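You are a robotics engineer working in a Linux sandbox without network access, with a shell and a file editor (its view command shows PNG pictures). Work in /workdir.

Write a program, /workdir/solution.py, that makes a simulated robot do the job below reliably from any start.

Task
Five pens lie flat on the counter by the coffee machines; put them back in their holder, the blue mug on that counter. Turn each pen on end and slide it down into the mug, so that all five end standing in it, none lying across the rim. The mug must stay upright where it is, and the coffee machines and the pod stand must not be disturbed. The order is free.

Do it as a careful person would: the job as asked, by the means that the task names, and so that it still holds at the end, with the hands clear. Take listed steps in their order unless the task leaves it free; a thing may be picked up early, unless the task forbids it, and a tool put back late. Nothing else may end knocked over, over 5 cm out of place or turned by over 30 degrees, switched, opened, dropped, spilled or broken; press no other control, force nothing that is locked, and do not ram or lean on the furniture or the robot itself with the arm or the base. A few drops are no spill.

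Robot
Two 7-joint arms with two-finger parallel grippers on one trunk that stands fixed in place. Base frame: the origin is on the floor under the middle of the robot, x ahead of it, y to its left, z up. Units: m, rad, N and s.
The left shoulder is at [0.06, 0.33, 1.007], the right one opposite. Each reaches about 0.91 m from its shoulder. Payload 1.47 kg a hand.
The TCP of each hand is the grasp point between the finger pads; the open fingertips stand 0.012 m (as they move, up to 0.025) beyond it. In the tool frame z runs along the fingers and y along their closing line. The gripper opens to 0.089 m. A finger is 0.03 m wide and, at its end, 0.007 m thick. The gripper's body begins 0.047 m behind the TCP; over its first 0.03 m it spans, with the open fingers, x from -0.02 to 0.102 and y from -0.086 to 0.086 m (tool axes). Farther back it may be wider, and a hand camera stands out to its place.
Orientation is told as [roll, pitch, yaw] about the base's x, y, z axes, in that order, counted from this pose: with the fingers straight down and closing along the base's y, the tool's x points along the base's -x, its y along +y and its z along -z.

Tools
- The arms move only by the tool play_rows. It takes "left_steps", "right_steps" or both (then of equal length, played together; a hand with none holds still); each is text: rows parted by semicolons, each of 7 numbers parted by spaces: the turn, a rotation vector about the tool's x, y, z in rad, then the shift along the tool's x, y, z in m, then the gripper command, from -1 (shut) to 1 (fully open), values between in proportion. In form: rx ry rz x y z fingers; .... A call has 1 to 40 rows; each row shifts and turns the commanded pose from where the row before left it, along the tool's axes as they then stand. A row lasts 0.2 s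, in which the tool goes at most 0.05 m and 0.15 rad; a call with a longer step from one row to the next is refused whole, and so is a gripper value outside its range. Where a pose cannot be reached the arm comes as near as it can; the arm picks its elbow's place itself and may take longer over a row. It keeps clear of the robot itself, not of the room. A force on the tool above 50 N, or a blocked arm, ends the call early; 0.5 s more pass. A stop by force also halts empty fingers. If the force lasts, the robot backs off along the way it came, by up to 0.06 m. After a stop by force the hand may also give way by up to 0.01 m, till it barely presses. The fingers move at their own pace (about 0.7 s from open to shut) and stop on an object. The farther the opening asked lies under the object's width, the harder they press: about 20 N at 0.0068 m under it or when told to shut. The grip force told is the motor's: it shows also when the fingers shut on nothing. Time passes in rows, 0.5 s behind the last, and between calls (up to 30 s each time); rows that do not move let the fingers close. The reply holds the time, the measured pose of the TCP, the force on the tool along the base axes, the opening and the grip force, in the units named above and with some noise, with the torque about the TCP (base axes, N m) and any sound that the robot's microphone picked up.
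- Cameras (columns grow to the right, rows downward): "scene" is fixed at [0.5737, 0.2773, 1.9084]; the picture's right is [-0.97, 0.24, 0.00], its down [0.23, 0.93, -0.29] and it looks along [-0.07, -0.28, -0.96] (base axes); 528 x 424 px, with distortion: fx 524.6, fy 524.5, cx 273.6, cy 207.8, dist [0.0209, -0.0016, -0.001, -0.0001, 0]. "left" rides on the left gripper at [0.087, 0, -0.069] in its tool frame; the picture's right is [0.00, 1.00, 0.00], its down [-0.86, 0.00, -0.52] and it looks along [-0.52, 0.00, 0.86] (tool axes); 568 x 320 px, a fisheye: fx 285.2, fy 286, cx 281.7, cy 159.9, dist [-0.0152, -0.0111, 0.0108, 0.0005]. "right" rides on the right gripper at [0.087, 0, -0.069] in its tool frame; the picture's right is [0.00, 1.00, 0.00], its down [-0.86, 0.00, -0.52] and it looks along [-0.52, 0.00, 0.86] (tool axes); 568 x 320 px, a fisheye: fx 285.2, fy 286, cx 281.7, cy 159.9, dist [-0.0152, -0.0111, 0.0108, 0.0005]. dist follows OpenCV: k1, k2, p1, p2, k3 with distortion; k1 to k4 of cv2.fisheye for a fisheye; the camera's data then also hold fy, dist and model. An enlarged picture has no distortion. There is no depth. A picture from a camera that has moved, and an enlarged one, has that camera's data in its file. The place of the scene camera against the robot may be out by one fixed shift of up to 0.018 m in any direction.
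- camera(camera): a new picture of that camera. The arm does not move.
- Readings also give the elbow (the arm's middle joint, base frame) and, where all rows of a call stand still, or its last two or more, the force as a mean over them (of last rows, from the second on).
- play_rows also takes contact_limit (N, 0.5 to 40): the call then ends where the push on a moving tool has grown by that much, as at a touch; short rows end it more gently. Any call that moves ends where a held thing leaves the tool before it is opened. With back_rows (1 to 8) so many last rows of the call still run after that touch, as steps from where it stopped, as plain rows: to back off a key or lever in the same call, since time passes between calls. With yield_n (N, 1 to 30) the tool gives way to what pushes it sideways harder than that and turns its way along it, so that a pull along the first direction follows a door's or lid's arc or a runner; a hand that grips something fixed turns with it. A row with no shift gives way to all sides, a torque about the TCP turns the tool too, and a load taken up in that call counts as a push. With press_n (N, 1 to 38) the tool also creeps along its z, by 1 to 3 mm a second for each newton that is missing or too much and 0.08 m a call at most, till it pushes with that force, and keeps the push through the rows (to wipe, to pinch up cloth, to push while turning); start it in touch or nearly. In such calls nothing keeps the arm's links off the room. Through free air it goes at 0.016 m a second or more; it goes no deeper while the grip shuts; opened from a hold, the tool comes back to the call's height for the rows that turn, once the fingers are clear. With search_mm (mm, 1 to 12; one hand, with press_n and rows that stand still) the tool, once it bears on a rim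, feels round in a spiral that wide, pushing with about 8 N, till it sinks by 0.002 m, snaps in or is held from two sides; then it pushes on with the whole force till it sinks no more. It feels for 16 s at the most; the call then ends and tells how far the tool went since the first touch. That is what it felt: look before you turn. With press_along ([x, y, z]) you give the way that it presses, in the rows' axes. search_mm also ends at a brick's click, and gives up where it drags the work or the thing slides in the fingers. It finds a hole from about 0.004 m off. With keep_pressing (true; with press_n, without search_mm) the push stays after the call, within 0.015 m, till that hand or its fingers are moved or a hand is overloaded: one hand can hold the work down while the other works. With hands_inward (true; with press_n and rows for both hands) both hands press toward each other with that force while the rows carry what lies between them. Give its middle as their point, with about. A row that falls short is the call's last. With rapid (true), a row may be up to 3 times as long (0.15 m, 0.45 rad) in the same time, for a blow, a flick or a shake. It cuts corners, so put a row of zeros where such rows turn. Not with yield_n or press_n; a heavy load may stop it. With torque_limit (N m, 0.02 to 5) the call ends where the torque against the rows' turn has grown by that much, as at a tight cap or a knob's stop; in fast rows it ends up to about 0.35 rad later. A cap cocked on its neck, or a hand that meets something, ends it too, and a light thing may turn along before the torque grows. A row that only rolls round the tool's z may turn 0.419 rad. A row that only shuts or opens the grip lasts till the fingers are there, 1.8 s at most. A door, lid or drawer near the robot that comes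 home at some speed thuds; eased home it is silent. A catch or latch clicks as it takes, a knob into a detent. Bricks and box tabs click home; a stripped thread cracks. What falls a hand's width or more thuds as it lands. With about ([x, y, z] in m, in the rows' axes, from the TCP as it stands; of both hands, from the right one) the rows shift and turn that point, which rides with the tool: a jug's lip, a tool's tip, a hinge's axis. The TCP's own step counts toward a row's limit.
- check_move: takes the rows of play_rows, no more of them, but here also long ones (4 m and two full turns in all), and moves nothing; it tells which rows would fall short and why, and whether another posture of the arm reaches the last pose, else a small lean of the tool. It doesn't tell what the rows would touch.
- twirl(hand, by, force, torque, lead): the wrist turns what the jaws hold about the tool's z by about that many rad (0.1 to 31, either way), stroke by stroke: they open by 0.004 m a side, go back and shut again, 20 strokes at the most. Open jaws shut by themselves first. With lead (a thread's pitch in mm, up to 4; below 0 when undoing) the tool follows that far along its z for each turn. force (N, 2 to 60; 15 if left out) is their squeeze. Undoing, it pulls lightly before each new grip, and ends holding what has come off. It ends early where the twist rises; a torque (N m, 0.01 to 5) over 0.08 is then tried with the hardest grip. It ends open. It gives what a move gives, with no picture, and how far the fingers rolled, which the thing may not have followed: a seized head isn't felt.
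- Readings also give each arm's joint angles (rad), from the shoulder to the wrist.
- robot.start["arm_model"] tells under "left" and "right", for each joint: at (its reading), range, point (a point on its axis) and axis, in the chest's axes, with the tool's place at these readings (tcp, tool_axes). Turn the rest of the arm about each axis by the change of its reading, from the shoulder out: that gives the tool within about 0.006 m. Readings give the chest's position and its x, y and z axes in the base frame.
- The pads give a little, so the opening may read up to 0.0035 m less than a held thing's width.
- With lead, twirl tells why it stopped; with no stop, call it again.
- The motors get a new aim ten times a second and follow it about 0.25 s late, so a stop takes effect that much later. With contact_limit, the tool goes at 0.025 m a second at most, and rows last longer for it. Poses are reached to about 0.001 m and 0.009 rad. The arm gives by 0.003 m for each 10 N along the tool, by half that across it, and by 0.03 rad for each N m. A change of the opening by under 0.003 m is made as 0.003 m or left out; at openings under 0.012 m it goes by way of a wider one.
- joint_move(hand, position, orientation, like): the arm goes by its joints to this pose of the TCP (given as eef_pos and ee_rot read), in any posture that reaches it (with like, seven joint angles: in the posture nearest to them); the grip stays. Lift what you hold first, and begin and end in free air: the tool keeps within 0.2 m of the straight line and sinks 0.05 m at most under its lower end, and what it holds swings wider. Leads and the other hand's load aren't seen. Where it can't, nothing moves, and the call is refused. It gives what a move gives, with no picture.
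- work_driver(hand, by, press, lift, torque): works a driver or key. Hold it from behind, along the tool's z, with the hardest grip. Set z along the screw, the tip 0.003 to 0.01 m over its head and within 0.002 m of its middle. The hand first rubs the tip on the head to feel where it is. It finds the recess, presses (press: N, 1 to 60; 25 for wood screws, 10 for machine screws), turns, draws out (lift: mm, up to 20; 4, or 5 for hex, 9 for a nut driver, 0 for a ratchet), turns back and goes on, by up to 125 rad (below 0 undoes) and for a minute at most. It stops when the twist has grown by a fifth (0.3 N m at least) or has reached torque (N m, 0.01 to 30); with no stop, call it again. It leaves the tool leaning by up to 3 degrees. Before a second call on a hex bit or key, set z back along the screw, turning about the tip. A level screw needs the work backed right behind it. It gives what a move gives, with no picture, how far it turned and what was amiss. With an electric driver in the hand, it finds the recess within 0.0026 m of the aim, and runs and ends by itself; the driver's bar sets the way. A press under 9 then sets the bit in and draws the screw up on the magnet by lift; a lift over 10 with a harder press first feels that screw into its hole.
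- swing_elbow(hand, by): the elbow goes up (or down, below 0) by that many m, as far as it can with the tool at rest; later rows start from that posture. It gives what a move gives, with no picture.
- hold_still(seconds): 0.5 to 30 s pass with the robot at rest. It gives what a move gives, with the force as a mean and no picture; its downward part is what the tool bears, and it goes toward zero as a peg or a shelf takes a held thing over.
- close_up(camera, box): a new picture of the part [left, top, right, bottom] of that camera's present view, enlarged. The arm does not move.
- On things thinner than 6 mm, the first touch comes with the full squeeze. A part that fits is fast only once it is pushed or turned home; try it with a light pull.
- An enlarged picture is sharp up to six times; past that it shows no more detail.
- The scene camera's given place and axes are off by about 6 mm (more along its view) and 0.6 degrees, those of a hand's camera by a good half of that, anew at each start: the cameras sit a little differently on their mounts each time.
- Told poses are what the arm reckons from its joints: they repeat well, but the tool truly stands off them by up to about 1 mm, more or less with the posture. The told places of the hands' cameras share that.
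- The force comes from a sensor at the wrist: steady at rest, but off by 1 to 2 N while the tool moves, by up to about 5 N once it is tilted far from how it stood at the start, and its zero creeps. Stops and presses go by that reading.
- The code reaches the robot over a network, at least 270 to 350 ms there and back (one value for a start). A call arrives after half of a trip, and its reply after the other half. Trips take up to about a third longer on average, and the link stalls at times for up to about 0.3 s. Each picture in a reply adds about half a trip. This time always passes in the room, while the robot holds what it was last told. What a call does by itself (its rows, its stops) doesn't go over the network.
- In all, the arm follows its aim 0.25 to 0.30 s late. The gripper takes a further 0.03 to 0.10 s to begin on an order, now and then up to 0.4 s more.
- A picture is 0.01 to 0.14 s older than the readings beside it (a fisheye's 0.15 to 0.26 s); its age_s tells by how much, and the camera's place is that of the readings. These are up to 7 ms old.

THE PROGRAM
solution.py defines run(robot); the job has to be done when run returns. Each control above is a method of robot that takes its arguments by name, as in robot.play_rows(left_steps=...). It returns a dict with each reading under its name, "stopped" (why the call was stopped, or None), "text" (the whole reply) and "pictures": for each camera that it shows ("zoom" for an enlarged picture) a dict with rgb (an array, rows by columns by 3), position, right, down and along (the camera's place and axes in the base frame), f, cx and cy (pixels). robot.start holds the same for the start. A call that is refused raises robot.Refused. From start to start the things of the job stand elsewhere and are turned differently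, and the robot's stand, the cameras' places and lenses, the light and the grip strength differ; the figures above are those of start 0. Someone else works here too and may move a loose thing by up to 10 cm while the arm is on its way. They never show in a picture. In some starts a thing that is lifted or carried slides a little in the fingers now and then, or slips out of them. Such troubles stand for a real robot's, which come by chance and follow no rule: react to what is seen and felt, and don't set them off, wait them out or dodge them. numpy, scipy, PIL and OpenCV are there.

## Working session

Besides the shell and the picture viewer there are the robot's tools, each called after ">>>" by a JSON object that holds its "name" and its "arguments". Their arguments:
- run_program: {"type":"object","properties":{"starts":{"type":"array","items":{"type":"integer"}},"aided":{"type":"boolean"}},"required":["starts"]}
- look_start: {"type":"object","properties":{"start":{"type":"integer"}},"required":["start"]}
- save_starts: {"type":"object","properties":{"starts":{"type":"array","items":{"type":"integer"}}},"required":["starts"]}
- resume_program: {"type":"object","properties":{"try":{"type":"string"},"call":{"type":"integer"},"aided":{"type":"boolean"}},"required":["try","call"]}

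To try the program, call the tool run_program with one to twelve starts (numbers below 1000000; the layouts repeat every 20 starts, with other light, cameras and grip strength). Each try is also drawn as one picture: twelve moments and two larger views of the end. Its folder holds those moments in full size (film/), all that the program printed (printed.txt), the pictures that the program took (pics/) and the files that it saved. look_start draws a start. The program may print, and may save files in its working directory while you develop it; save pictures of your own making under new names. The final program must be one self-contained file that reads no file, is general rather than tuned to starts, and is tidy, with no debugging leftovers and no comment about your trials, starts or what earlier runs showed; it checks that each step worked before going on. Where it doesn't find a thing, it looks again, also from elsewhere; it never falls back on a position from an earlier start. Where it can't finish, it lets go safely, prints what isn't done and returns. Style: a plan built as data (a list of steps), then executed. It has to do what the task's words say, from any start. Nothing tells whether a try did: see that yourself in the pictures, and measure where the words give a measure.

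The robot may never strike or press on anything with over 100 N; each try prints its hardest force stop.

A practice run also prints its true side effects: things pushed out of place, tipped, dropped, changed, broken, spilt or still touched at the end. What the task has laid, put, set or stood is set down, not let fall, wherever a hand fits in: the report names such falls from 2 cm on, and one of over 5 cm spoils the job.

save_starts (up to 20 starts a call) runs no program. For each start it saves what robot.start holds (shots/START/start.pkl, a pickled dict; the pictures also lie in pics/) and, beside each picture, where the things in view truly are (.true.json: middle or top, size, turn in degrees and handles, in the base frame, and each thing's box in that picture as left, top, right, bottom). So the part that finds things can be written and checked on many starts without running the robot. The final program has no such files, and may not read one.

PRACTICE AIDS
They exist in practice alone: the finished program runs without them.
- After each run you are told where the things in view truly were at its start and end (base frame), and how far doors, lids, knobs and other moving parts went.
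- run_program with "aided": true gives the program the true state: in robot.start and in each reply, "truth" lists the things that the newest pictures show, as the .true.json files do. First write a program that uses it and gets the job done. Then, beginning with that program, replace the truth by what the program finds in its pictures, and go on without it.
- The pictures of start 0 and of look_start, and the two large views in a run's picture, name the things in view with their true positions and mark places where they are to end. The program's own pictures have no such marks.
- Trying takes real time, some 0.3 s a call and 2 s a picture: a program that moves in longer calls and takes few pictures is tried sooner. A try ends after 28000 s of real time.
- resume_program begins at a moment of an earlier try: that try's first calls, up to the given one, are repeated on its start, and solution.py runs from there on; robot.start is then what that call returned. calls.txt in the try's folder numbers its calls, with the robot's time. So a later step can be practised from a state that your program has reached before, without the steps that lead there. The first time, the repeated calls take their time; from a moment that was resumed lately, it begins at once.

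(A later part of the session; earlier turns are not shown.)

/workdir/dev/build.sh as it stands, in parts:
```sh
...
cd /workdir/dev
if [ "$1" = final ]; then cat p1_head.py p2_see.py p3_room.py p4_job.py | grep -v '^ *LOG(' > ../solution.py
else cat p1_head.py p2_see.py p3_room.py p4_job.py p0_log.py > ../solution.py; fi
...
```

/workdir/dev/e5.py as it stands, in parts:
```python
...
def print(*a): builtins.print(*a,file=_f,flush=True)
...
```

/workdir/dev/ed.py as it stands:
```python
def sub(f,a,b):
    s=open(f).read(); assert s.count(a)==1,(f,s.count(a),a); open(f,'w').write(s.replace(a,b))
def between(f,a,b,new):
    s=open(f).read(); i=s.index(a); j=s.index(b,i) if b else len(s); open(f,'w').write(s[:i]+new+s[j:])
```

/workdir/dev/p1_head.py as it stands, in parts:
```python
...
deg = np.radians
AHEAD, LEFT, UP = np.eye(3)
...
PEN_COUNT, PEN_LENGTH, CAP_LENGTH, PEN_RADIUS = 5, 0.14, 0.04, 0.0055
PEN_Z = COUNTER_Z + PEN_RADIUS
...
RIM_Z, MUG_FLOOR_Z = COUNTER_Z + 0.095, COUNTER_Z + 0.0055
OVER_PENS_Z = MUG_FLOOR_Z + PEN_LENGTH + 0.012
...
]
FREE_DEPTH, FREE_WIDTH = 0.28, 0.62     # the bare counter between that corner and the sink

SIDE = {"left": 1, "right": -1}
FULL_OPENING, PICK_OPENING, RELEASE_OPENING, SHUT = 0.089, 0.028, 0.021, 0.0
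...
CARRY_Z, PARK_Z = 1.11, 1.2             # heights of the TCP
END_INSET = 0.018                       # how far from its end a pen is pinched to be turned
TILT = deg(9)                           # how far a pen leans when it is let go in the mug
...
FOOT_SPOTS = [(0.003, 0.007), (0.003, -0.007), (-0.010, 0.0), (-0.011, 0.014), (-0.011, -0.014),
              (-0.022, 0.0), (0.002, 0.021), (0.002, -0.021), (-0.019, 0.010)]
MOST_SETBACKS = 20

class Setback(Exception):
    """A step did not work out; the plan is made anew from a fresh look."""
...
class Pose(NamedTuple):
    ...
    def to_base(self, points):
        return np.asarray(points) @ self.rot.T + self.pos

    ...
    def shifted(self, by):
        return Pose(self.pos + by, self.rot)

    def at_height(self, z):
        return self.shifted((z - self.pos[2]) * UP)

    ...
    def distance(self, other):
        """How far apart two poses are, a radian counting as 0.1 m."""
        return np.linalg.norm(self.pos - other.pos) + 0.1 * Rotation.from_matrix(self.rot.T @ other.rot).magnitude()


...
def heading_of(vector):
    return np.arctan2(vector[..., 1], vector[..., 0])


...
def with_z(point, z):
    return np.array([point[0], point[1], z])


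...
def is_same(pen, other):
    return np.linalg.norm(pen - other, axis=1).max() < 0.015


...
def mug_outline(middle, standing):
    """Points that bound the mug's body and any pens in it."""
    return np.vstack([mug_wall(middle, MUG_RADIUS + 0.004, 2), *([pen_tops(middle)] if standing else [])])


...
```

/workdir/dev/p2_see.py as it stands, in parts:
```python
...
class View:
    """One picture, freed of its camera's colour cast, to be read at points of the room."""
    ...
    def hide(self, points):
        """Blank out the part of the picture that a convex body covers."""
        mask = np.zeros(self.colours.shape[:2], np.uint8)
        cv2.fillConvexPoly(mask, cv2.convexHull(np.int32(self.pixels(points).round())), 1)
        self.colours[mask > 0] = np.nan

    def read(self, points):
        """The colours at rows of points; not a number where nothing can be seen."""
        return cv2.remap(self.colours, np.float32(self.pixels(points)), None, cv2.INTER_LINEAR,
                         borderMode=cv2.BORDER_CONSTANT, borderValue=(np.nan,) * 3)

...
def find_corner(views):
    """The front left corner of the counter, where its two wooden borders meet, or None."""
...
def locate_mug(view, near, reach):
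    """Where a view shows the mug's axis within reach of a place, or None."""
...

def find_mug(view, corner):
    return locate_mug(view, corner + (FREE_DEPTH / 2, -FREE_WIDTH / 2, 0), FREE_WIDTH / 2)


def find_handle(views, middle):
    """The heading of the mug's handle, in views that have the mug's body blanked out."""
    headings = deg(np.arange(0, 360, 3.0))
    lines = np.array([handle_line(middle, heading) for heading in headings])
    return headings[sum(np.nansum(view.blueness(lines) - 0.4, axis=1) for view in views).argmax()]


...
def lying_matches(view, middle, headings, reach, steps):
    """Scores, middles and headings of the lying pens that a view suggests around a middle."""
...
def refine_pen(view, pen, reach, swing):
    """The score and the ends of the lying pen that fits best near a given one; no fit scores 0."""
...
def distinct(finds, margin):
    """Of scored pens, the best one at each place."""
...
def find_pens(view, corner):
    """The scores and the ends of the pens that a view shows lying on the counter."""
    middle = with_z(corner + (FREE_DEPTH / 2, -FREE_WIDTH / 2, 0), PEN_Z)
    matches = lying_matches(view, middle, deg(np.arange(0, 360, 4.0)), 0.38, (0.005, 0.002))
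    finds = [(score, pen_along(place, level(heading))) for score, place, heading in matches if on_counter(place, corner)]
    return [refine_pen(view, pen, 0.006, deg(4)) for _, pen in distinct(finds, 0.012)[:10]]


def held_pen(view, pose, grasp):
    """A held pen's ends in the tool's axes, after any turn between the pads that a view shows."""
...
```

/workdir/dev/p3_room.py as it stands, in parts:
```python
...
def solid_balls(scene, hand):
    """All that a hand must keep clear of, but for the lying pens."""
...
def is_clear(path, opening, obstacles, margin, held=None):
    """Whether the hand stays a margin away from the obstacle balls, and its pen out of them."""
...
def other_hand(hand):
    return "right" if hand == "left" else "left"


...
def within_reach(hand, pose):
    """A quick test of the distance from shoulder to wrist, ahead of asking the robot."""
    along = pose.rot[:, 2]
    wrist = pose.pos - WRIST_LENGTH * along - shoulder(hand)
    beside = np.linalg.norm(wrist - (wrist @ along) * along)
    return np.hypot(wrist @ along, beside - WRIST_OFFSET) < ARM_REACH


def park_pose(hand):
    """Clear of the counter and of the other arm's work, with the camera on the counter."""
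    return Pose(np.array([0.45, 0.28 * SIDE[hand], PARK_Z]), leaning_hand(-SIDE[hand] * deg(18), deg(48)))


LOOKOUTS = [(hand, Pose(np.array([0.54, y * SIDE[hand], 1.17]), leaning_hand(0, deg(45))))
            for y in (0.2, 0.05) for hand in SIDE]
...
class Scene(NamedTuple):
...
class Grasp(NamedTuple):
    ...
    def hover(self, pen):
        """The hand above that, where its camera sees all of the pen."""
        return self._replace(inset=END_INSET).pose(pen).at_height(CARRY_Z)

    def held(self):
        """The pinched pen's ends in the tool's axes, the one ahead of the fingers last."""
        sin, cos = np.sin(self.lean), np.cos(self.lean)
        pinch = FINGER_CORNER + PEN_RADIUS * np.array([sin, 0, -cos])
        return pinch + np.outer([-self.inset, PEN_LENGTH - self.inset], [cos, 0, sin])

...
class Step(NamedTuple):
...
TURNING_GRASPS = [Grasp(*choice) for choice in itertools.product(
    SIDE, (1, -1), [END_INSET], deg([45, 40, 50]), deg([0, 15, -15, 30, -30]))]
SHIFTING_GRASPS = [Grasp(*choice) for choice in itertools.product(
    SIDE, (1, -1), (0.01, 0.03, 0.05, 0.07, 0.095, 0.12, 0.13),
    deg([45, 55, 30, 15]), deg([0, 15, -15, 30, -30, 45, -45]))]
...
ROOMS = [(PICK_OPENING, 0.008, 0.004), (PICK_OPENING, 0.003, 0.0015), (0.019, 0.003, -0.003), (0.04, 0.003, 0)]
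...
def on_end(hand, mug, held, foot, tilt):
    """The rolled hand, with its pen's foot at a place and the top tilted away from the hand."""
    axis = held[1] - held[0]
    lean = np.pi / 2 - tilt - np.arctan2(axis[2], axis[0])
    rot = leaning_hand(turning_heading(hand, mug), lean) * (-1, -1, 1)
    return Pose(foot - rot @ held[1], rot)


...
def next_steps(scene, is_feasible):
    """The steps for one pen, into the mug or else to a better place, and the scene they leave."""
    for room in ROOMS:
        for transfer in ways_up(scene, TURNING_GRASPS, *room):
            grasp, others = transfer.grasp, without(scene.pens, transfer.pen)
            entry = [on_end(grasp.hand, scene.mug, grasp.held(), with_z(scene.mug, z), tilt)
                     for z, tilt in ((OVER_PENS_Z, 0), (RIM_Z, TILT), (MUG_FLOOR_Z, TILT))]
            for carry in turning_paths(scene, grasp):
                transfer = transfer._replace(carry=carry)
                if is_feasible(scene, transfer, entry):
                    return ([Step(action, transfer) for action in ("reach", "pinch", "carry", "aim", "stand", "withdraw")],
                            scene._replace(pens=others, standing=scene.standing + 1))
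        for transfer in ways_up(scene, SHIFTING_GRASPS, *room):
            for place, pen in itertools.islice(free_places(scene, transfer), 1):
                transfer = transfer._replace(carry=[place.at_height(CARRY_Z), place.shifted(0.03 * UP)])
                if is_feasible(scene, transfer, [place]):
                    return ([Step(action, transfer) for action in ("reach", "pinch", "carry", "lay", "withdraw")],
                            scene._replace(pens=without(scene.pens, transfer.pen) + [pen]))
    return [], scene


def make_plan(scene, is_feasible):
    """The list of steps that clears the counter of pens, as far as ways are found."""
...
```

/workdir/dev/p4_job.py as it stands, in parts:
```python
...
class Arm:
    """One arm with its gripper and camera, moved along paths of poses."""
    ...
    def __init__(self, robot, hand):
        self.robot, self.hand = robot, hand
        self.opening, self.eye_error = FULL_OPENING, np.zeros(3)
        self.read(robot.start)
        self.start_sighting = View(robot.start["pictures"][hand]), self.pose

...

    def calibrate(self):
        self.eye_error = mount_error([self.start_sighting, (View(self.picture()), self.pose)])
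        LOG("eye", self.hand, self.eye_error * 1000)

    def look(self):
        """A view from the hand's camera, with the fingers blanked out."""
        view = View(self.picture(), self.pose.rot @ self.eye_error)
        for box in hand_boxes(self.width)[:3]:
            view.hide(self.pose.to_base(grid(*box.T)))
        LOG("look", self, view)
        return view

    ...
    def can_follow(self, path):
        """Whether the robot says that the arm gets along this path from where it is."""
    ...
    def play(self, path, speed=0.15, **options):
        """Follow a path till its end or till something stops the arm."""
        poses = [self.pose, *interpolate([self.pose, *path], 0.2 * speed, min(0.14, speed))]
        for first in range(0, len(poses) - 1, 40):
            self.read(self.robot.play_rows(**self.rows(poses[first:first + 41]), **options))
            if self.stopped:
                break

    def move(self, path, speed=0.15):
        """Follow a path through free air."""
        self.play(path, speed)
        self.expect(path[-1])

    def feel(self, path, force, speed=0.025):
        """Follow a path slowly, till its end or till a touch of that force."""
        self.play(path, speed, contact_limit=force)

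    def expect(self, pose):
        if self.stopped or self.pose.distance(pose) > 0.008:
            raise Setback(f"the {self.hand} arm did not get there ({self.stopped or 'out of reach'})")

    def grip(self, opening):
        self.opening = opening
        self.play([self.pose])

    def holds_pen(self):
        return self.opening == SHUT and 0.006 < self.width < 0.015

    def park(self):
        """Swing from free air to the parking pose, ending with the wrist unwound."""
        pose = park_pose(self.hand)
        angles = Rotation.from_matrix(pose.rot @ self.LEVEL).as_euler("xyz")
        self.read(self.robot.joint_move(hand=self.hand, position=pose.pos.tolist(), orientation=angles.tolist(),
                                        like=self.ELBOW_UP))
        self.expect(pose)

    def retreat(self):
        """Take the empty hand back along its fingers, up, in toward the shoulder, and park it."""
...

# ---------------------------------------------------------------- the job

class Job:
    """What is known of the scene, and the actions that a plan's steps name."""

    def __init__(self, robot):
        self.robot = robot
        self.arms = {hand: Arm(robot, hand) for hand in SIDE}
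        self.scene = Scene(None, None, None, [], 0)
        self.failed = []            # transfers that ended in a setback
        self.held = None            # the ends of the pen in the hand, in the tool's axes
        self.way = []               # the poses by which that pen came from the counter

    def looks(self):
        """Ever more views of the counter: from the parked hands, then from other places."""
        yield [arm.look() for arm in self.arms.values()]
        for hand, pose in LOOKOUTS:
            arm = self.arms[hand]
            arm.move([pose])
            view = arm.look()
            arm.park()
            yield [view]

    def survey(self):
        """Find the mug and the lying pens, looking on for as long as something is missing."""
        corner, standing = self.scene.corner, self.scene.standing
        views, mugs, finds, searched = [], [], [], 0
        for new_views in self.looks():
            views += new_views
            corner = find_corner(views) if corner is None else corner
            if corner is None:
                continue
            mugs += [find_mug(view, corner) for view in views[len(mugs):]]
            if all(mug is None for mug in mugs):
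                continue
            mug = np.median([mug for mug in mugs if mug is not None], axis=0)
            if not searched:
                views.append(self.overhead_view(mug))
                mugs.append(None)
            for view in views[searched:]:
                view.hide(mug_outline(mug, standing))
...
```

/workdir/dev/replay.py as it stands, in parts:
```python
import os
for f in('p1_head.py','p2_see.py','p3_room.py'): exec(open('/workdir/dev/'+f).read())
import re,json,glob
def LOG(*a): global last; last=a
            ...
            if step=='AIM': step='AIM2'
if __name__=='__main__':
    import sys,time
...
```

```bash
cd /workdir/dev; cp ../solution.py sol_012.py
python - <<'EOF'
from ed import *
between('p2_see.py','def find_mug(','def find_handle(','''def find_mug(views, corner):
    """Where on the counter the views show the mug's axis, or None."""
    places = [locate_mug(view, corner + FREE_MIDDLE, FREE_WIDTH / 2) for view in views]
    places = [place for place in places if place is not None]
    return np.median(places, axis=0) if places else None


''')
sub('p2_see.py','''    middle = with_z(corner + (FREE_DEPTH / 2, -FREE_WIDTH / 2, 0), PEN_Z)
    matches = lying_matches(view, middle, deg''','''    matches = lying_matches(view, corner + FREE_MIDDLE, deg''')
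sub('p1_head.py','''that corner and the sink
''','''that corner and the sink
FREE_MIDDLE = np.array([FREE_DEPTH / 2, -FREE_WIDTH / 2, PEN_RADIUS])
''')
sub('p1_head.py','MOST_SETBACKS = 20','MOST_PLANS = 20')
between('p4_job.py','# ---------------------------------------------------------------- the job',None,'''# ---------------------------------------------------------------- the job

class Job:
    """What is known of the scene, and the actions that the steps of a plan name."""

    def __init__(self, robot):
        self.robot = robot
        self.arms = {hand: Arm(robot, hand) for hand in SIDE}
        self.scene = Scene(None, None, None, [], 0)
        self.failed = []            # the transfers that ended in a setback
        self.held = None            # the ends of the pen in the hand, in the tool's axes
        self.way = []               # the poses by which that pen came from the counter

    def clear_hands(self):
        """Lay any held pen back where it came from, and have both hands parked and ready."""
        for arm in self.arms.values():
            if arm.eye_error is None:
                arm.park()
                arm.calibrate()
            if arm.holds_pen():
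                nearest = 1 + np.argmin([arm.pose.distance(pose) for pose in self.way[1:]])
                arm.move(self.way[nearest:0:-1], 0.1)
                arm.feel([self.way[0].shifted(-0.002 * UP)], 3)
            if arm.opening == SHUT:
                arm.grip(RELEASE_OPENING)
            if arm.pose.distance(park_pose(arm.hand)) > 0.02:
                arm.retreat()

    def looks(self):
        """Ever more views of the counter: from the parked hands, then from other places."""
        yield [arm.look() for arm in self.arms.values()]
        for hand, pose in LOOKOUTS:
            arm = self.arms[hand]
            arm.move([pose])
            view = arm.look()
            arm.park()
            yield [view]

    def overhead_view(self, mug):
        """A view from the fixed camera, its place corrected by where it shows the mug."""
        picture = self.robot.camera(camera="scene")["pictures"]["scene"]
        seen = locate_mug(View(picture), mug, 0.04)
        return View(picture, (0, 0, 0) if seen is None else mug - seen)

    def survey(self):
        """Find the counter, the mug and the lying pens, looking on for as long as something is missing."""
        looks, standing, finds = self.looks(), self.scene.standing, []
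        for views in itertools.accumulate(looks):
            corner = find_corner(views)
            mug = None if corner is None else find_mug(views, corner)
            if mug is not None:
                break
        else:
            raise Setback("the mug on its counter was not found")
        views.append(self.overhead_view(mug))
        for further in itertools.chain([views], looks):
            for view in further:
                view.hide(mug_outline(mug, standing))
                finds = distinct(finds + find_pens(view, corner), 0.015)
            LOG("finds", [(round(s, 2), *np.round(p.mean(0)[:2], 3), round(np.degrees(heading_of(p[1] - p[0])))) for s, p in finds[:7]])
            sure = [pen for score, pen in finds[:PEN_COUNT] if score > 0.7]
            if len(sure) + standing >= PEN_COUNT:
                break
        standing = min(standing, PEN_COUNT - len(sure))
        likely = [pen for score, pen in finds[:PEN_COUNT - standing] if score > 0.5]
        self.scene = Scene(corner, mug, find_handle(views, mug), sure or likely, standing)
        LOG("scene", corner, mug, np.degrees(self.scene.handle), len(self.scene.pens), standing)

    def is_feasible(self, scene, transfer, last):
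        """Whether a transfer that ends by these poses has not failed yet, is clear and is within reach."""
        grasp, pen = transfer.grasp, transfer.pen
        down = grasp.pose(pen)
        lift = [down.shifted(by) for by in transfer.lift]
        path = [grasp.hover(pen), down.at_height(CARRY_Z), down, *lift, *transfer.carry, *last]
        return (not any(tried.grasp == grasp and is_same(tried.pen, pen) for tried in self.failed)
                and all(within_reach(grasp.hand, pose) for pose in path)
                and is_clear([lift[-1], *transfer.carry], 2 * PEN_RADIUS, solid_balls(scene, grasp.hand),
                             0.008, grasp.held())
                and self.arms[grasp.hand].can_follow(path))

    def plan(self):
        """The steps that are left; a grasp that failed comes up again only when there is no other."""
        plan = make_plan(self.scene, self.is_feasible)
        if self.failed and not plan:
            self.failed.clear()
            return self.plan()
        return plan

    def execute(self, plan):
        for action, subject in plan:
            LOG("step", action, subject)
            try:
                getattr(self, action)(subject)
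            except (Setback, self.robot.Refused):
                if isinstance(subject, Transfer):
                    self.failed.append(subject)
                raise

    def sight_pen(self, arm, pen, reach, least_score):
        """The pen as a hand's camera now shows it, within reach of where it was."""
        view = arm.look()
        view.hide(mug_outline(self.scene.mug, self.scene.standing))
        score, seen = refine_pen(view, pen, reach, deg(8))
        LOG("sight", score, (seen - pen)[:, :2].ravel() * 1000)
        if score < least_score:
            raise Setback("a pen is no longer where it was")
        return seen

    def reach(self, transfer):
        """See from above just where the pen lies, and bring the open fingers down over it."""
        grasp, arm = transfer.grasp, self.arms[transfer.grasp.hand]
        arm.opening = transfer.opening
        arm.move([grasp.hover(transfer.pen)])
        pen = self.sight_pen(arm, transfer.pen, 0.02, 0.55)
        high, low = grasp.pose(pen).at_height(CARRY_Z), grasp.pose(pen).shifted(0.012 * UP)
        if not is_clear([high, low], arm.opening, solid_balls(self.scene, arm.hand), 0):
            raise Setback("there is no room for the hand at a pen")
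        arm.move([high])
        arm.feel([low], 6)
        arm.expect(low)
        if grasp.inset == END_INSET:
            self.sight_pen(arm, pen, 0.008, 0.35)

    def pinch(self, transfer):
        """Feel down to the counter and shut the fingers; anew where they ride up on a pen that lies askew."""
        arm = self.arms[transfer.grasp.hand]
        down = arm.pose.at_height(transfer.grasp.pose(transfer.pen).pos[2])
        for _ in range(3):
            if arm.opening == SHUT:
                arm.grip(transfer.opening)
            arm.feel([down.shifted(-0.004 * UP)], 3, 0.012)
            if arm.pose.pos[2] > down.pos[2] + 0.005:
                raise Setback("a finger came down on something")
            arm.play([arm.pose.shifted(0.0008 * UP)])
            height = arm.pose.pos[2]
            arm.grip(SHUT)
            LOG("rise", (arm.pose.pos[2] - height) * 1000, (height - down.pos[2]) * 1000)
            if arm.pose.pos[2] < height + 0.0006:
                break
        if not arm.holds_pen():
            raise Setback("the fingers shut on no pen")
        self.way = [arm.pose, *map(arm.pose.shifted, transfer.lift), *transfer.carry]

    def carry(self, transfer):
        """Lift the pen and take it along its way."""
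        arm = self.arms[transfer.grasp.hand]
        arm.move(self.way[1:1 + len(transfer.lift)], 0.08)
        arm.move(transfer.carry)
        if not arm.holds_pen():
            raise Setback("a pen slipped out of the fingers")

    def foot_at(self, hand, spot, z, tilt):
        """The hand with its pen's foot at a height over a spot of the mug's floor."""
        return on_end(hand, self.scene.mug, self.held, with_z(self.scene.mug[:2] + spot, z), tilt)

    def aim(self, transfer):
        """See how the pen hangs, dip its foot into the mug, and see from there just where the mug is."""
        hand, spot = transfer.grasp.hand, FOOT_SPOTS[self.scene.standing]
        arm = self.arms[hand]
        self.held = held_pen(arm.look(), arm.pose, transfer.grasp)
        self.way.append(self.foot_at(hand, spot, OVER_PENS_Z, 0))
        arm.move(self.way[-1:], 0.1)
        arm.feel([self.foot_at(hand, spot, RIM_Z - 0.015, TILT)], 2.5)
        for witness in (arm, self.arms[other_hand(hand)]):
            mug = locate_mug(witness.look(), self.scene.mug, 0.015)
            LOG("aim", witness.hand, None if mug is None else (mug - self.scene.mug) * 1000)
            if mug is not None:
                self.scene = self.scene._replace(mug=mug)
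                return
        raise Setback("the mug is no longer where it was")

    def stand(self, transfer):
        """Feel down to the mug's floor, at another spot where a pen is in the way, and let go."""
        hand = transfer.grasp.hand
        arm = self.arms[hand]
        for most_gap, spot in itertools.product((0.012, 0.04), FOOT_SPOTS[self.scene.standing:]):
            arm.feel([self.foot_at(hand, spot, z, TILT) for z in (RIM_Z - 0.02, MUG_FLOOR_Z - 0.012)], 2.5)
            foot_z = arm.pose.to_base(self.held[1])[2]
            LOG("gap", spot, (foot_z - MUG_FLOOR_Z) * 1000, arm.stopped)
            if foot_z < (MUG_FLOOR_Z + most_gap if arm.holds_pen() else RIM_Z):
                arm.grip(RELEASE_OPENING)
                self.scene = self.scene._replace(standing=self.scene.standing + 1)
                return
            if not arm.holds_pen():
                raise Setback("a pen slipped out of the fingers")
            arm.move([self.foot_at(hand, spot, OVER_PENS_Z, TILT)], 0.08)
        raise Setback("a pen finds no way down in the mug")

    def lay(self, transfer):
        """Feel down to the counter and let go."""
        arm, place = self.arms[transfer.grasp.hand], transfer.carry[-1].shifted(-LAY_HEIGHT * UP)
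        arm.feel([place.shifted(-0.004 * UP)], 3, 0.015)
        if arm.pose.pos[2] > place.pos[2] + 0.01:
            raise Setback("something lies where a pen was to be laid")
        arm.grip(RELEASE_OPENING)

    def withdraw(self, transfer):
        self.arms[transfer.grasp.hand].retreat()

    def check(self, expected):
        """Look whether the pens and the mug are as the plan has them by now."""
        self.survey()
        if not (len(self.scene.pens) == len(expected.pens)
                and all(any(is_same(pen, other) for other in self.scene.pens) for pen in expected.pens)
                and np.linalg.norm(self.scene.mug - expected.mug) < 0.01):
            raise Setback("things do not lie as planned")


def run(robot):
    job = Job(robot)
    for _ in range(MOST_PLANS):
        try:
            job.clear_hands()
            job.survey()
            plan = job.plan()
            job.execute(plan)
            if not plan or job.scene.standing == PEN_COUNT:
                break
        except (Setback, robot.Refused) as setback:
            print(f"Setback: {setback}.")
            LOG("SETBACK", str(setback))
    try:
        job.clear_hands()
    except (Setback, robot.Refused) as setback:
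        print(f"Not done: the hands are not parked, as {setback}.")
    missing = PEN_COUNT - job.scene.standing
    print(f"Not done: {missing} of the pens not stood in the mug." if missing else "All pens stand in the mug.")
''')
sub('p4_job.py','self.opening, self.eye_error = FULL_OPENING, np.zeros(3)','self.opening, self.eye_error = FULL_OPENING, None')
sub('p4_job.py','''    def calibrate(self):
''','''    def calibrate(self):
        """Find how the camera sits, by the fingers while they are still wide open."""
''')
sub('p4_job.py','''        LOG("eye", self.hand, self.eye_error * 1000)
''','''        LOG("eye", self.hand, self.eye_error * 1000)
        self.grip(PICK_OPENING)
''')
sub('p3_room.py','place.shifted(0.03 * UP)]','place.shifted(LAY_HEIGHT * UP)]')
sub('p1_head.py','END_INSET = 0.018 ','LAY_HEIGHT = 0.03                       # from how high a pen is felt down to the counter\nEND_INSET = 0.018 ')
EOF
cat > inject.py <<'EOF'


_n = dict(aim=0, stand=0, plan=0, lay=0)
_aim, _stand, _plan, _lay = Job.aim, Job.stand, Job.plan, Job.lay
def aim(self, t):
    _n['aim'] += 1
    _aim(self, t)
    if _n['aim'] in (2, 5): raise Setback('INJECTED at the rim')
def plan(self):
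    _n['plan'] += 1
    if _n['plan'] > 3:
        ROOMS[:] = [(0.019, 0.003, -0.003), (PICK_OPENING, 0.003, 0.0015)]
        return _plan(self)
    keep = TURNING_GRASPS[:], SHIFTING_GRASPS[:]
    lean, skew, inset = [(55, 45, 0.13), (15, 0, 0.01), (30, 30, 0.07)][_n['plan'] - 1]
    TURNING_GRASPS[:] = []
    SHIFTING_GRASPS[:] = [g for g in keep[1] if np.isclose(g.lean, deg(lean)) and np.isclose(abs(g.skew), deg(skew)) and g.inset == inset]
    steps = next_steps(self.scene, self.is_feasible)
    TURNING_GRASPS[:], SHIFTING_GRASPS[:] = keep
    LOG('INJECT plan', len(steps[0]))
    return steps[0] + [Step('check', steps[1])]
Job.aim, Job.plan = aim, plan
EOF
./build.sh; cat inject.py >> ../solution.py
cat > t_corner.py <<'EOF'
exec(open('replay.py').read().split("if __name__")[0].replace("exec(open('/workdir/dev/'+f).read())","exec(open('/workdir/dev/'+f).read().replace('    return np.array([-back','    LOG(front_fit,left_fit)\\n    return np.array([-back'))"))
out=[]
for run in sorted(os.listdir('../runs')):
    if run[:3] in('010','011','012'):
        L=list(itertools.islice(looks(run),2)); V=[x[3]() for x in L]; c=find_corner(V); f=last
        s=[]
        for v in V: locate_mug(v,c+FREE_MIDDLE,0.31); s.append(last[2])
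        out.append((*f,*s))
print(np.round(np.min(out,0),2),np.round(np.median(out,0),2))
EOF
python t_corner.py
```

```text
978 ../solution.py
[0.75 0.66 0.55 0.55] [0.95 0.84 0.73 0.65]
```

>>> {"name": "run_program", "arguments": {"starts": [60,65,67], "aided": true}}

```text
start 60: the program ran to its end; ended at 580 s after 230 calls; force stops 0; side effects: none; picture: runs/013_start60/film.png
truly, at the start (base frame, m): blue pen middle [0.735, 0.24, 0.915], turned 90.0 degrees; blue mug middle [0.707, -0.005, 0.958], turned 150.0 degrees; black pen middle [0.735, 0.18, 0.915], turned 90.0 degrees; red pen middle [0.735, 0.12, 0.915], turned 90.0 degrees; blue pen middle [0.625, -0.158, 0.915], turned -90.0 degrees; black pen middle [0.625, -0.218, 0.915], turned -90.0 degrees; dishwasher start key middle [0.524, -0.006, 0.826], slid to -0.0 (shut 0.0, open 0.002); dishwasher cancel key middle [0.524, 0.064, 0.826], slid to -0.0 (shut 0.0, open 0.002)
truly, at the end (base frame, m): blue pen middle [0.744, -0.013, 0.982], turned -94.0 degrees; blue mug middle [0.707, -0.005, 0.958], turned 150.0 degrees; black pen middle [0.732, 0.005, 0.98], turned -100.0 degrees; red pen middle [0.731, -0.034, 0.98], turned -92.0 degrees; blue pen middle [0.731, -0.009, 0.976], turned 75.0 degrees; black pen middle [0.739, -0.024, 0.98], turned 100.0 degrees; dishwasher cancel key middle [0.524, 0.064, 0.826], slid to -0.0 (shut 0.0, open 0.002)
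truly, parts that move: dishwasher start key slides from 0 (shut) to 2 (open) mm: -0 at the start, -0 to -0 on the way, -0 at the end; dishwasher cancel key slides from 0 (shut) to 2 (open) mm: -0 at the start, -0 to -0 on the way, -0 at the end; carafe brewer lid turns from 0 (shut) to 75 (open) degrees: -0 at the start, -0 to -0 on the way, -0 at the end; pod brewer lid turns from 0 (shut) to 75 (open) degrees: -0 at the start, -0 to -0 on the way, -0 at the end; carafe brewer twenty-two oz key slides from 0 (shut) to 2 (open) mm: -0 at the start, -0 to -0 on the way, -0 at the end; carafe brewer sixteen oz key slides from 0 (shut) to 2 (open) mm: -0 at the start, -0 to -0 on the way, -0 at the end; pod brewer six oz key slides from 0 (shut) to 2 (open) mm: -0 at the start, -0 to -0 on the way, -0 at the end; carafe brewer twelve oz key slides from 0 (shut) to 2 (open) mm: -0 at the start, -0 to -0 on the way, -0 at the end
Setback: INJECTED at the rim.
Setback: INJECTED at the rim.
All pens stand in the mug.

start 65: the program ran to its end; ended at 590 s after 238 calls; force stops 0; side effects: none; picture: runs/013_start65/film.png
truly, at the start (base frame, m): blue pen middle [0.685, 0.19, 0.915], turned 90.0 degrees; blue mug middle [0.667, -0.071, 0.958], turned 173.0 degrees; black pen middle [0.685, 0.13, 0.915], turned 90.0 degrees; red pen middle [0.685, 0.07, 0.915], turned 90.0 degrees; blue pen middle [0.575, -0.208, 0.915], turned -90.0 degrees; black pen middle [0.575, -0.268, 0.915], turned -90.0 degrees; dishwasher cancel key middle [0.474, 0.014, 0.826], slid to -0.0 (shut 0.0, open 0.002)
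truly, at the end (base frame, m): blue pen middle [0.694, -0.071, 0.979], turned -97.0 degrees; blue mug middle [0.667, -0.071, 0.958], turned 173.0 degrees; black pen middle [0.694, -0.082, 0.977], turned -69.0 degrees; red pen middle [0.697, -0.093, 0.982], turned -100.0 degrees; blue pen middle [0.706, -0.077, 0.981], turned 87.0 degrees; black pen middle [0.709, -0.064, 0.984], turned 89.0 degrees; morning roast coffee pod middle [0.848, -0.177, 1.208], turned -148.0 degrees; morning roast coffee pod middle [0.848, -0.177, 1.147], turned -149.0 degrees; dishwasher start key middle [0.474, -0.056, 0.826], slid to -0.0 (shut 0.0, open 0.002); decaf coffee pod middle [0.889, -0.243, 1.208], turned 32.0 degrees; vanilla coffee pod middle [0.848, -0.177, 1.024], turned -148.0 degrees
truly, parts that move: dishwasher cancel key slides from 0 (shut) to 2 (open) mm: -0 at the start, -0 to -0 on the way, -0 at the end; dishwasher start key slides from 0 (shut) to 2 (open) mm: -0 at the start, -0 to -0 on the way, -0 at the end; pod carousel rack turns from 0 (shut) to 360 (open) degrees: -0 at the start, -0 to -0 on the way, -0 at the end; pod brewer lid turns from 0 (shut) to 75 (open) degrees: -0 at the start, -0 to -0 on the way, -0 at the end; pod brewer six oz key slides from 0 (shut) to 2 (open) mm: -0 at the start, -0 to -0 on the way, -0 at the end; pod brewer eight oz key slides from 0 (shut) to 2 (open) mm: -0 at the start, -0 to -0 on the way, -0 at the end; pod brewer ten oz key slides from 0 (shut) to 2 (open) mm: -0 at the start, -0 to -0 on the way, -0 at the end; carafe brewer lid turns from 0 (shut) to 75 (open) degrees: -0 at the start, -0 to -0 on the way, -0 at the end
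Setback: INJECTED at the rim.
Setback: INJECTED at the rim.
All pens stand in the mug.

start 67: the program ran to its end; ended at 592 s after 234 calls; force stops 0; side effects: none; picture: runs/013_start67/film.png
truly, at the start (base frame, m): blue pen middle [0.685, 0.29, 0.915], turned 90.0 degrees; blue mug middle [0.625, 0.042, 0.958], turned -13.0 degrees; black pen middle [0.685, 0.23, 0.915], turned 90.0 degrees; red pen middle [0.685, 0.17, 0.915], turned 90.0 degrees; blue pen middle [0.575, -0.108, 0.915], turned -90.0 degrees; black pen middle [0.575, -0.168, 0.915], turned -90.0 degrees; dishwasher start key middle [0.474, 0.044, 0.826], slid to -0.0 (shut 0.0, open 0.002)
truly, at the end (base frame, m): blue pen middle [0.604, 0.031, 0.977], turned -90.0 degrees; blue mug middle [0.625, 0.042, 0.958], turned -13.0 degrees; black pen middle [0.618, 0.057, 0.983], turned -95.0 degrees; red pen middle [0.617, 0.047, 0.976], turned -106.0 degrees; blue pen middle [0.609, 0.064, 0.979], turned 88.0 degrees; black pen middle [0.621, 0.066, 0.981], turned 92.0 degrees; dishwasher cancel key middle [0.474, 0.114, 0.826], slid to -0.0 (shut 0.0, open 0.002); dishwasher start key middle [0.474, 0.044, 0.826], slid to -0.0 (shut 0.0, open 0.002); glass carafe middle [0.838, 0.299, 1.008], turned 155.0 degrees; morning roast coffee pod middle [0.848, -0.077, 1.208], turned -148.0 degrees; morning roast coffee pod middle [0.848, -0.077, 1.147], turned -149.0 degrees
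truly, parts that move: dishwasher start key slides from 0 (shut) to 2 (open) mm: -0 at the start, -0 to -0 on the way, -0 at the end; dishwasher cancel key slides from 0 (shut) to 2 (open) mm: -0 at the start, -0 to -0 on the way, -0 at the end; carafe brewer lid turns from 0 (shut) to 75 (open) degrees: -0 at the start, -0 to -0 on the way, -0 at the end; pod brewer lid turns from 0 (shut) to 75 (open) degrees: -0 at the start, -0 to -0 on the way, -0 at the end; carafe brewer twenty-two oz key slides from 0 (shut) to 2 (open) mm: -0 at the start, -0 to -0 on the way, -0 at the end; carafe brewer sixteen oz key slides from 0 (shut) to 2 (open) mm: -0 at the start, -0 to -0 on the way, -0 at the end; pod brewer six oz key slides from 0 (shut) to 2 (open) mm: -0 at the start, -0 to -0 on the way, -0 at the end; carafe brewer twelve oz key slides from 0 (shut) to 2 (open) mm: -0 at the start, -0 to -0 on the way, -0 at the end
Setback: INJECTED at the rim.
Setback: INJECTED at the rim.
All pens stand in the mug.
```

```bash
cd /workdir/dev; ls; cat build.sh; wc -l p1_head.py p2_see.py p3_room.py p4_job.py; cat p1_head.py
```

```text
bad_drop.pkl
bad_move.pkl
bad_slip.pkl
base.py
brief.sh
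build.sh
calib.pkl
camlib.py
data.py
e1.py
e2.py
e3.py
e4.py
e5.py
e6.py
ed.py
inhand.py
inject.py
mont.py
old_p3.py
p0_log.py
p1_head.py
p2_see.py
p3_room.py
p4_job.py
replay.py
rise.py
sol_012.py
t_corner.py
t_f.py
t_f2.py
t_held.py
t_more.py
t_mug.py
t_mug2.py
t_pen.py
t_plan.py
t_stress.py
t_why.py
#!/bin/bash
cd /workdir/dev
if [ "$1" = final ]; then cat p1_head.py p2_see.py p3_room.py p4_job.py | grep -v '^ *LOG(' > ../solution.py
else cat p1_head.py p2_see.py p3_room.py p4_job.py p0_log.py > ../solution.py; fi
python -m py_compile ../solution.py && wc -l ../solution.py
  174 p1_head.py
  202 p2_see.py
  242 p3_room.py
  328 p4_job.py
  946 total
"""Stand the five pens that lie on the counter in the blue mug.

Each pen is pinched near one end with the hand leaning along it, so that half a
roll of the wrist turns it on end. It is lowered till it touches the mug's floor
and let go leaning away from the robot, which keeps the near side free for the
next one. A pen that lies awkwardly is first laid where there is room for that.
"""
import itertools
from operator import itemgetter
from typing import NamedTuple

import cv2
import numpy as np
from numpy.lib.stride_tricks import sliding_window_view
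from scipy import ndimage
from scipy.spatial.transform import Rotation

deg = np.radians
AHEAD, LEFT, UP = np.eye(3)

# Sizes in metres; heights are in the base frame.
COUNTER_Z, TRIM_WIDTH = 0.91, 0.018
PEN_COUNT, PEN_LENGTH, CAP_LENGTH, PEN_RADIUS = 5, 0.14, 0.04, 0.0055
PEN_Z = COUNTER_Z + PEN_RADIUS
MUG_RADIUS, MUG_BORE, HANDLE_REACH = 0.039, 0.035, 0.078
RIM_Z, MUG_FLOOR_Z = COUNTER_Z + 0.095, COUNTER_Z + 0.0055
OVER_PENS_Z = MUG_FLOOR_Z + PEN_LENGTH + 0.012

# What stands behind the pens, as boxes from the counter's front left corner.
FIXTURES = [
    ((0.255, -0.29, 0.000), (0.55, 0.00, 0.035)),       # drip trays
    ((0.275, -0.29, 0.200), (0.55, 0.00, 0.340)),       # brewer heads
    ((0.380, -0.29, 0.000), (0.55, 0.00, 0.200)),       # brewer backs
    ((0.260, -0.14, 0.030), (0.40, 0.00, 0.190)),       # carafe
    ((0.210, -0.045, 0.04), (0.27, 0.00, 0.180)),       # carafe handle
    ((0.305, -0.51, 0.000), (0.52, -0.29, 0.350)),      # pod stand
    ((-0.02, 0.200, 0.000), (0.55, 0.22, 0.500)),       # side of the fridge
]
FREE_DEPTH, FREE_WIDTH = 0.28, 0.62     # the bare counter between that corner and the sink
FREE_MIDDLE = np.array([FREE_DEPTH / 2, -FREE_WIDTH / 2, PEN_RADIUS])

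SIDE = {"left": 1, "right": -1}
FULL_OPENING, PICK_OPENING, RELEASE_OPENING, SHUT = 0.089, 0.028, 0.021, 0.0
FINGER_CORNER = np.array([-0.015, 0.0, 0.0246])     # lowest point of a leaning hand, tool axes
ARM_REACH, WRIST_LENGTH, WRIST_OFFSET = 0.64, 0.247, 0.076
CARRY_Z, PARK_Z = 1.11, 1.2             # heights of the TCP
LAY_HEIGHT = 0.03                       # from how high a pen is felt down to the counter
END_INSET = 0.018                       # how far from its end a pen is pinched to be turned
TILT = deg(9)                           # how far a pen leans when it is let go in the mug

# Where the pens' feet go, from the mug's axis, the farthest first; the last four are spares.
FOOT_SPOTS = [(0.003, 0.007), (0.003, -0.007), (-0.010, 0.0), (-0.011, 0.014), (-0.011, -0.014),
              (-0.022, 0.0), (0.002, 0.021), (0.002, -0.021), (-0.019, 0.010)]
MOST_PLANS = 20


class Setback(Exception):
    """A step did not work out; the plan is made anew from a fresh look."""


# ---------------------------------------------------------------- geometry

class Pose(NamedTuple):
    pos: np.ndarray
    rot: np.ndarray

    def to_base(self, points):
        return np.asarray(points) @ self.rot.T + self.pos

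    def to_tool(self, points):
        return (np.asarray(points) - self.pos) @ self.rot

    def shifted(self, by):
        return Pose(self.pos + by, self.rot)

    def at_height(self, z):
        return self.shifted((z - self.pos[2]) * UP)

    def rolled(self, angle):
        return Pose(self.pos, self.rot @ Rotation.from_rotvec([0, 0, angle]).as_matrix())

    def distance(self, other):
        """How far apart two poses are, a radian counting as 0.1 m."""
        return np.linalg.norm(self.pos - other.pos) + 0.1 * Rotation.from_matrix(self.rot.T @ other.rot).magnitude()


def unit(vector):
    return vector / np.linalg.norm(vector, axis=-1, keepdims=True)


def level(angle):
    """Level unit vectors with the given headings."""
    return np.stack([np.cos(angle), np.sin(angle), np.zeros_like(angle)], axis=-1)


def heading_of(vector):
    return np.arctan2(vector[..., 1], vector[..., 0])


def wrap(angle):
    return (angle + np.pi) % (2 * np.pi) - np.pi


def with_z(point, z):
    return np.array([point[0], point[1], z])


def around(value, reach, step):
    return value + step * np.arange(-round(reach / step), round(reach / step) + 1)


def grid(xs, ys, zs):
    return np.stack(np.meshgrid(xs, ys, zs), axis=-1).reshape(-1, 3)


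def leaning_hand(heading, lean):
    """Tool axes with the fingers leaning from straight down toward a heading, camera on top."""
    along = np.sin(lean) * level(heading) - np.cos(lean) * UP
    across = np.cos(lean) * level(heading) + np.sin(lean) * UP
    return np.column_stack([across, np.cross(along, across), along])


def interpolate(path, shift, turn):
    """The poses along a path, after its first, at most a shift and a turn apart."""
    poses = []
    for a, b in zip(path, path[1:]):
        rotvec = Rotation.from_matrix(a.rot.T @ b.rot).as_rotvec()
        count = int(np.ceil(max(np.linalg.norm(b.pos - a.pos) / shift, np.linalg.norm(rotvec) / turn, 1)))
        shares = np.arange(1, count + 1)[:, None] / count
        poses += map(Pose, a.pos + shares * (b.pos - a.pos), a.rot @ Rotation.from_rotvec(shares * rotvec).as_matrix())
    return poses


def segment_distance(points, a, b):
    share = np.clip((points - a) @ (b - a) / ((b - a) @ (b - a)), 0, 1)
    return np.linalg.norm(points - a - share[..., None] * (b - a), axis=-1)


def pen_along(middle, axis):
    """A pen as its two ends, the capped one last."""
    return middle + np.outer([-PEN_LENGTH / 2, PEN_LENGTH / 2], axis)


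def is_same(pen, other):
    return np.linalg.norm(pen - other, axis=1).max() < 0.015


def handle_line(middle, heading):
    """Points along the mug's handle."""
    bend = deg(np.linspace(-80, 80, 11))[:, None]
    reach = MUG_RADIUS + (HANDLE_REACH - MUG_RADIUS - 0.005) * np.sqrt(np.cos(bend))
    return middle + reach * level(heading) + (COUNTER_Z + 0.054 + 0.026 * np.sin(bend)) * UP


def mug_wall(middle, radius, rings):
    return np.vstack([middle + radius * level(deg(np.arange(0, 360, 10))) + z * UP
                      for z in np.linspace(COUNTER_Z, RIM_Z - 0.002, rings)])


def pen_tops(middle):
    """Points that bound what may stick out of the mug."""
    arc = level(deg(np.arange(-80, 81, 10)))
    return np.vstack([middle + 0.04 * arc + (RIM_Z + 0.02) * UP, middle + 0.048 * arc + (RIM_Z + 0.045) * UP])


def mug_outline(middle, standing):
    """Points that bound the mug's body and any pens in it."""
    return np.vstack([mug_wall(middle, MUG_RADIUS + 0.004, 2), *([pen_tops(middle)] if standing else [])])


def on_counter(place, corner):
    return 0.005 < place[0] - corner[0] < FREE_DEPTH and -0.08 < corner[1] - place[1] < FREE_WIDTH
```

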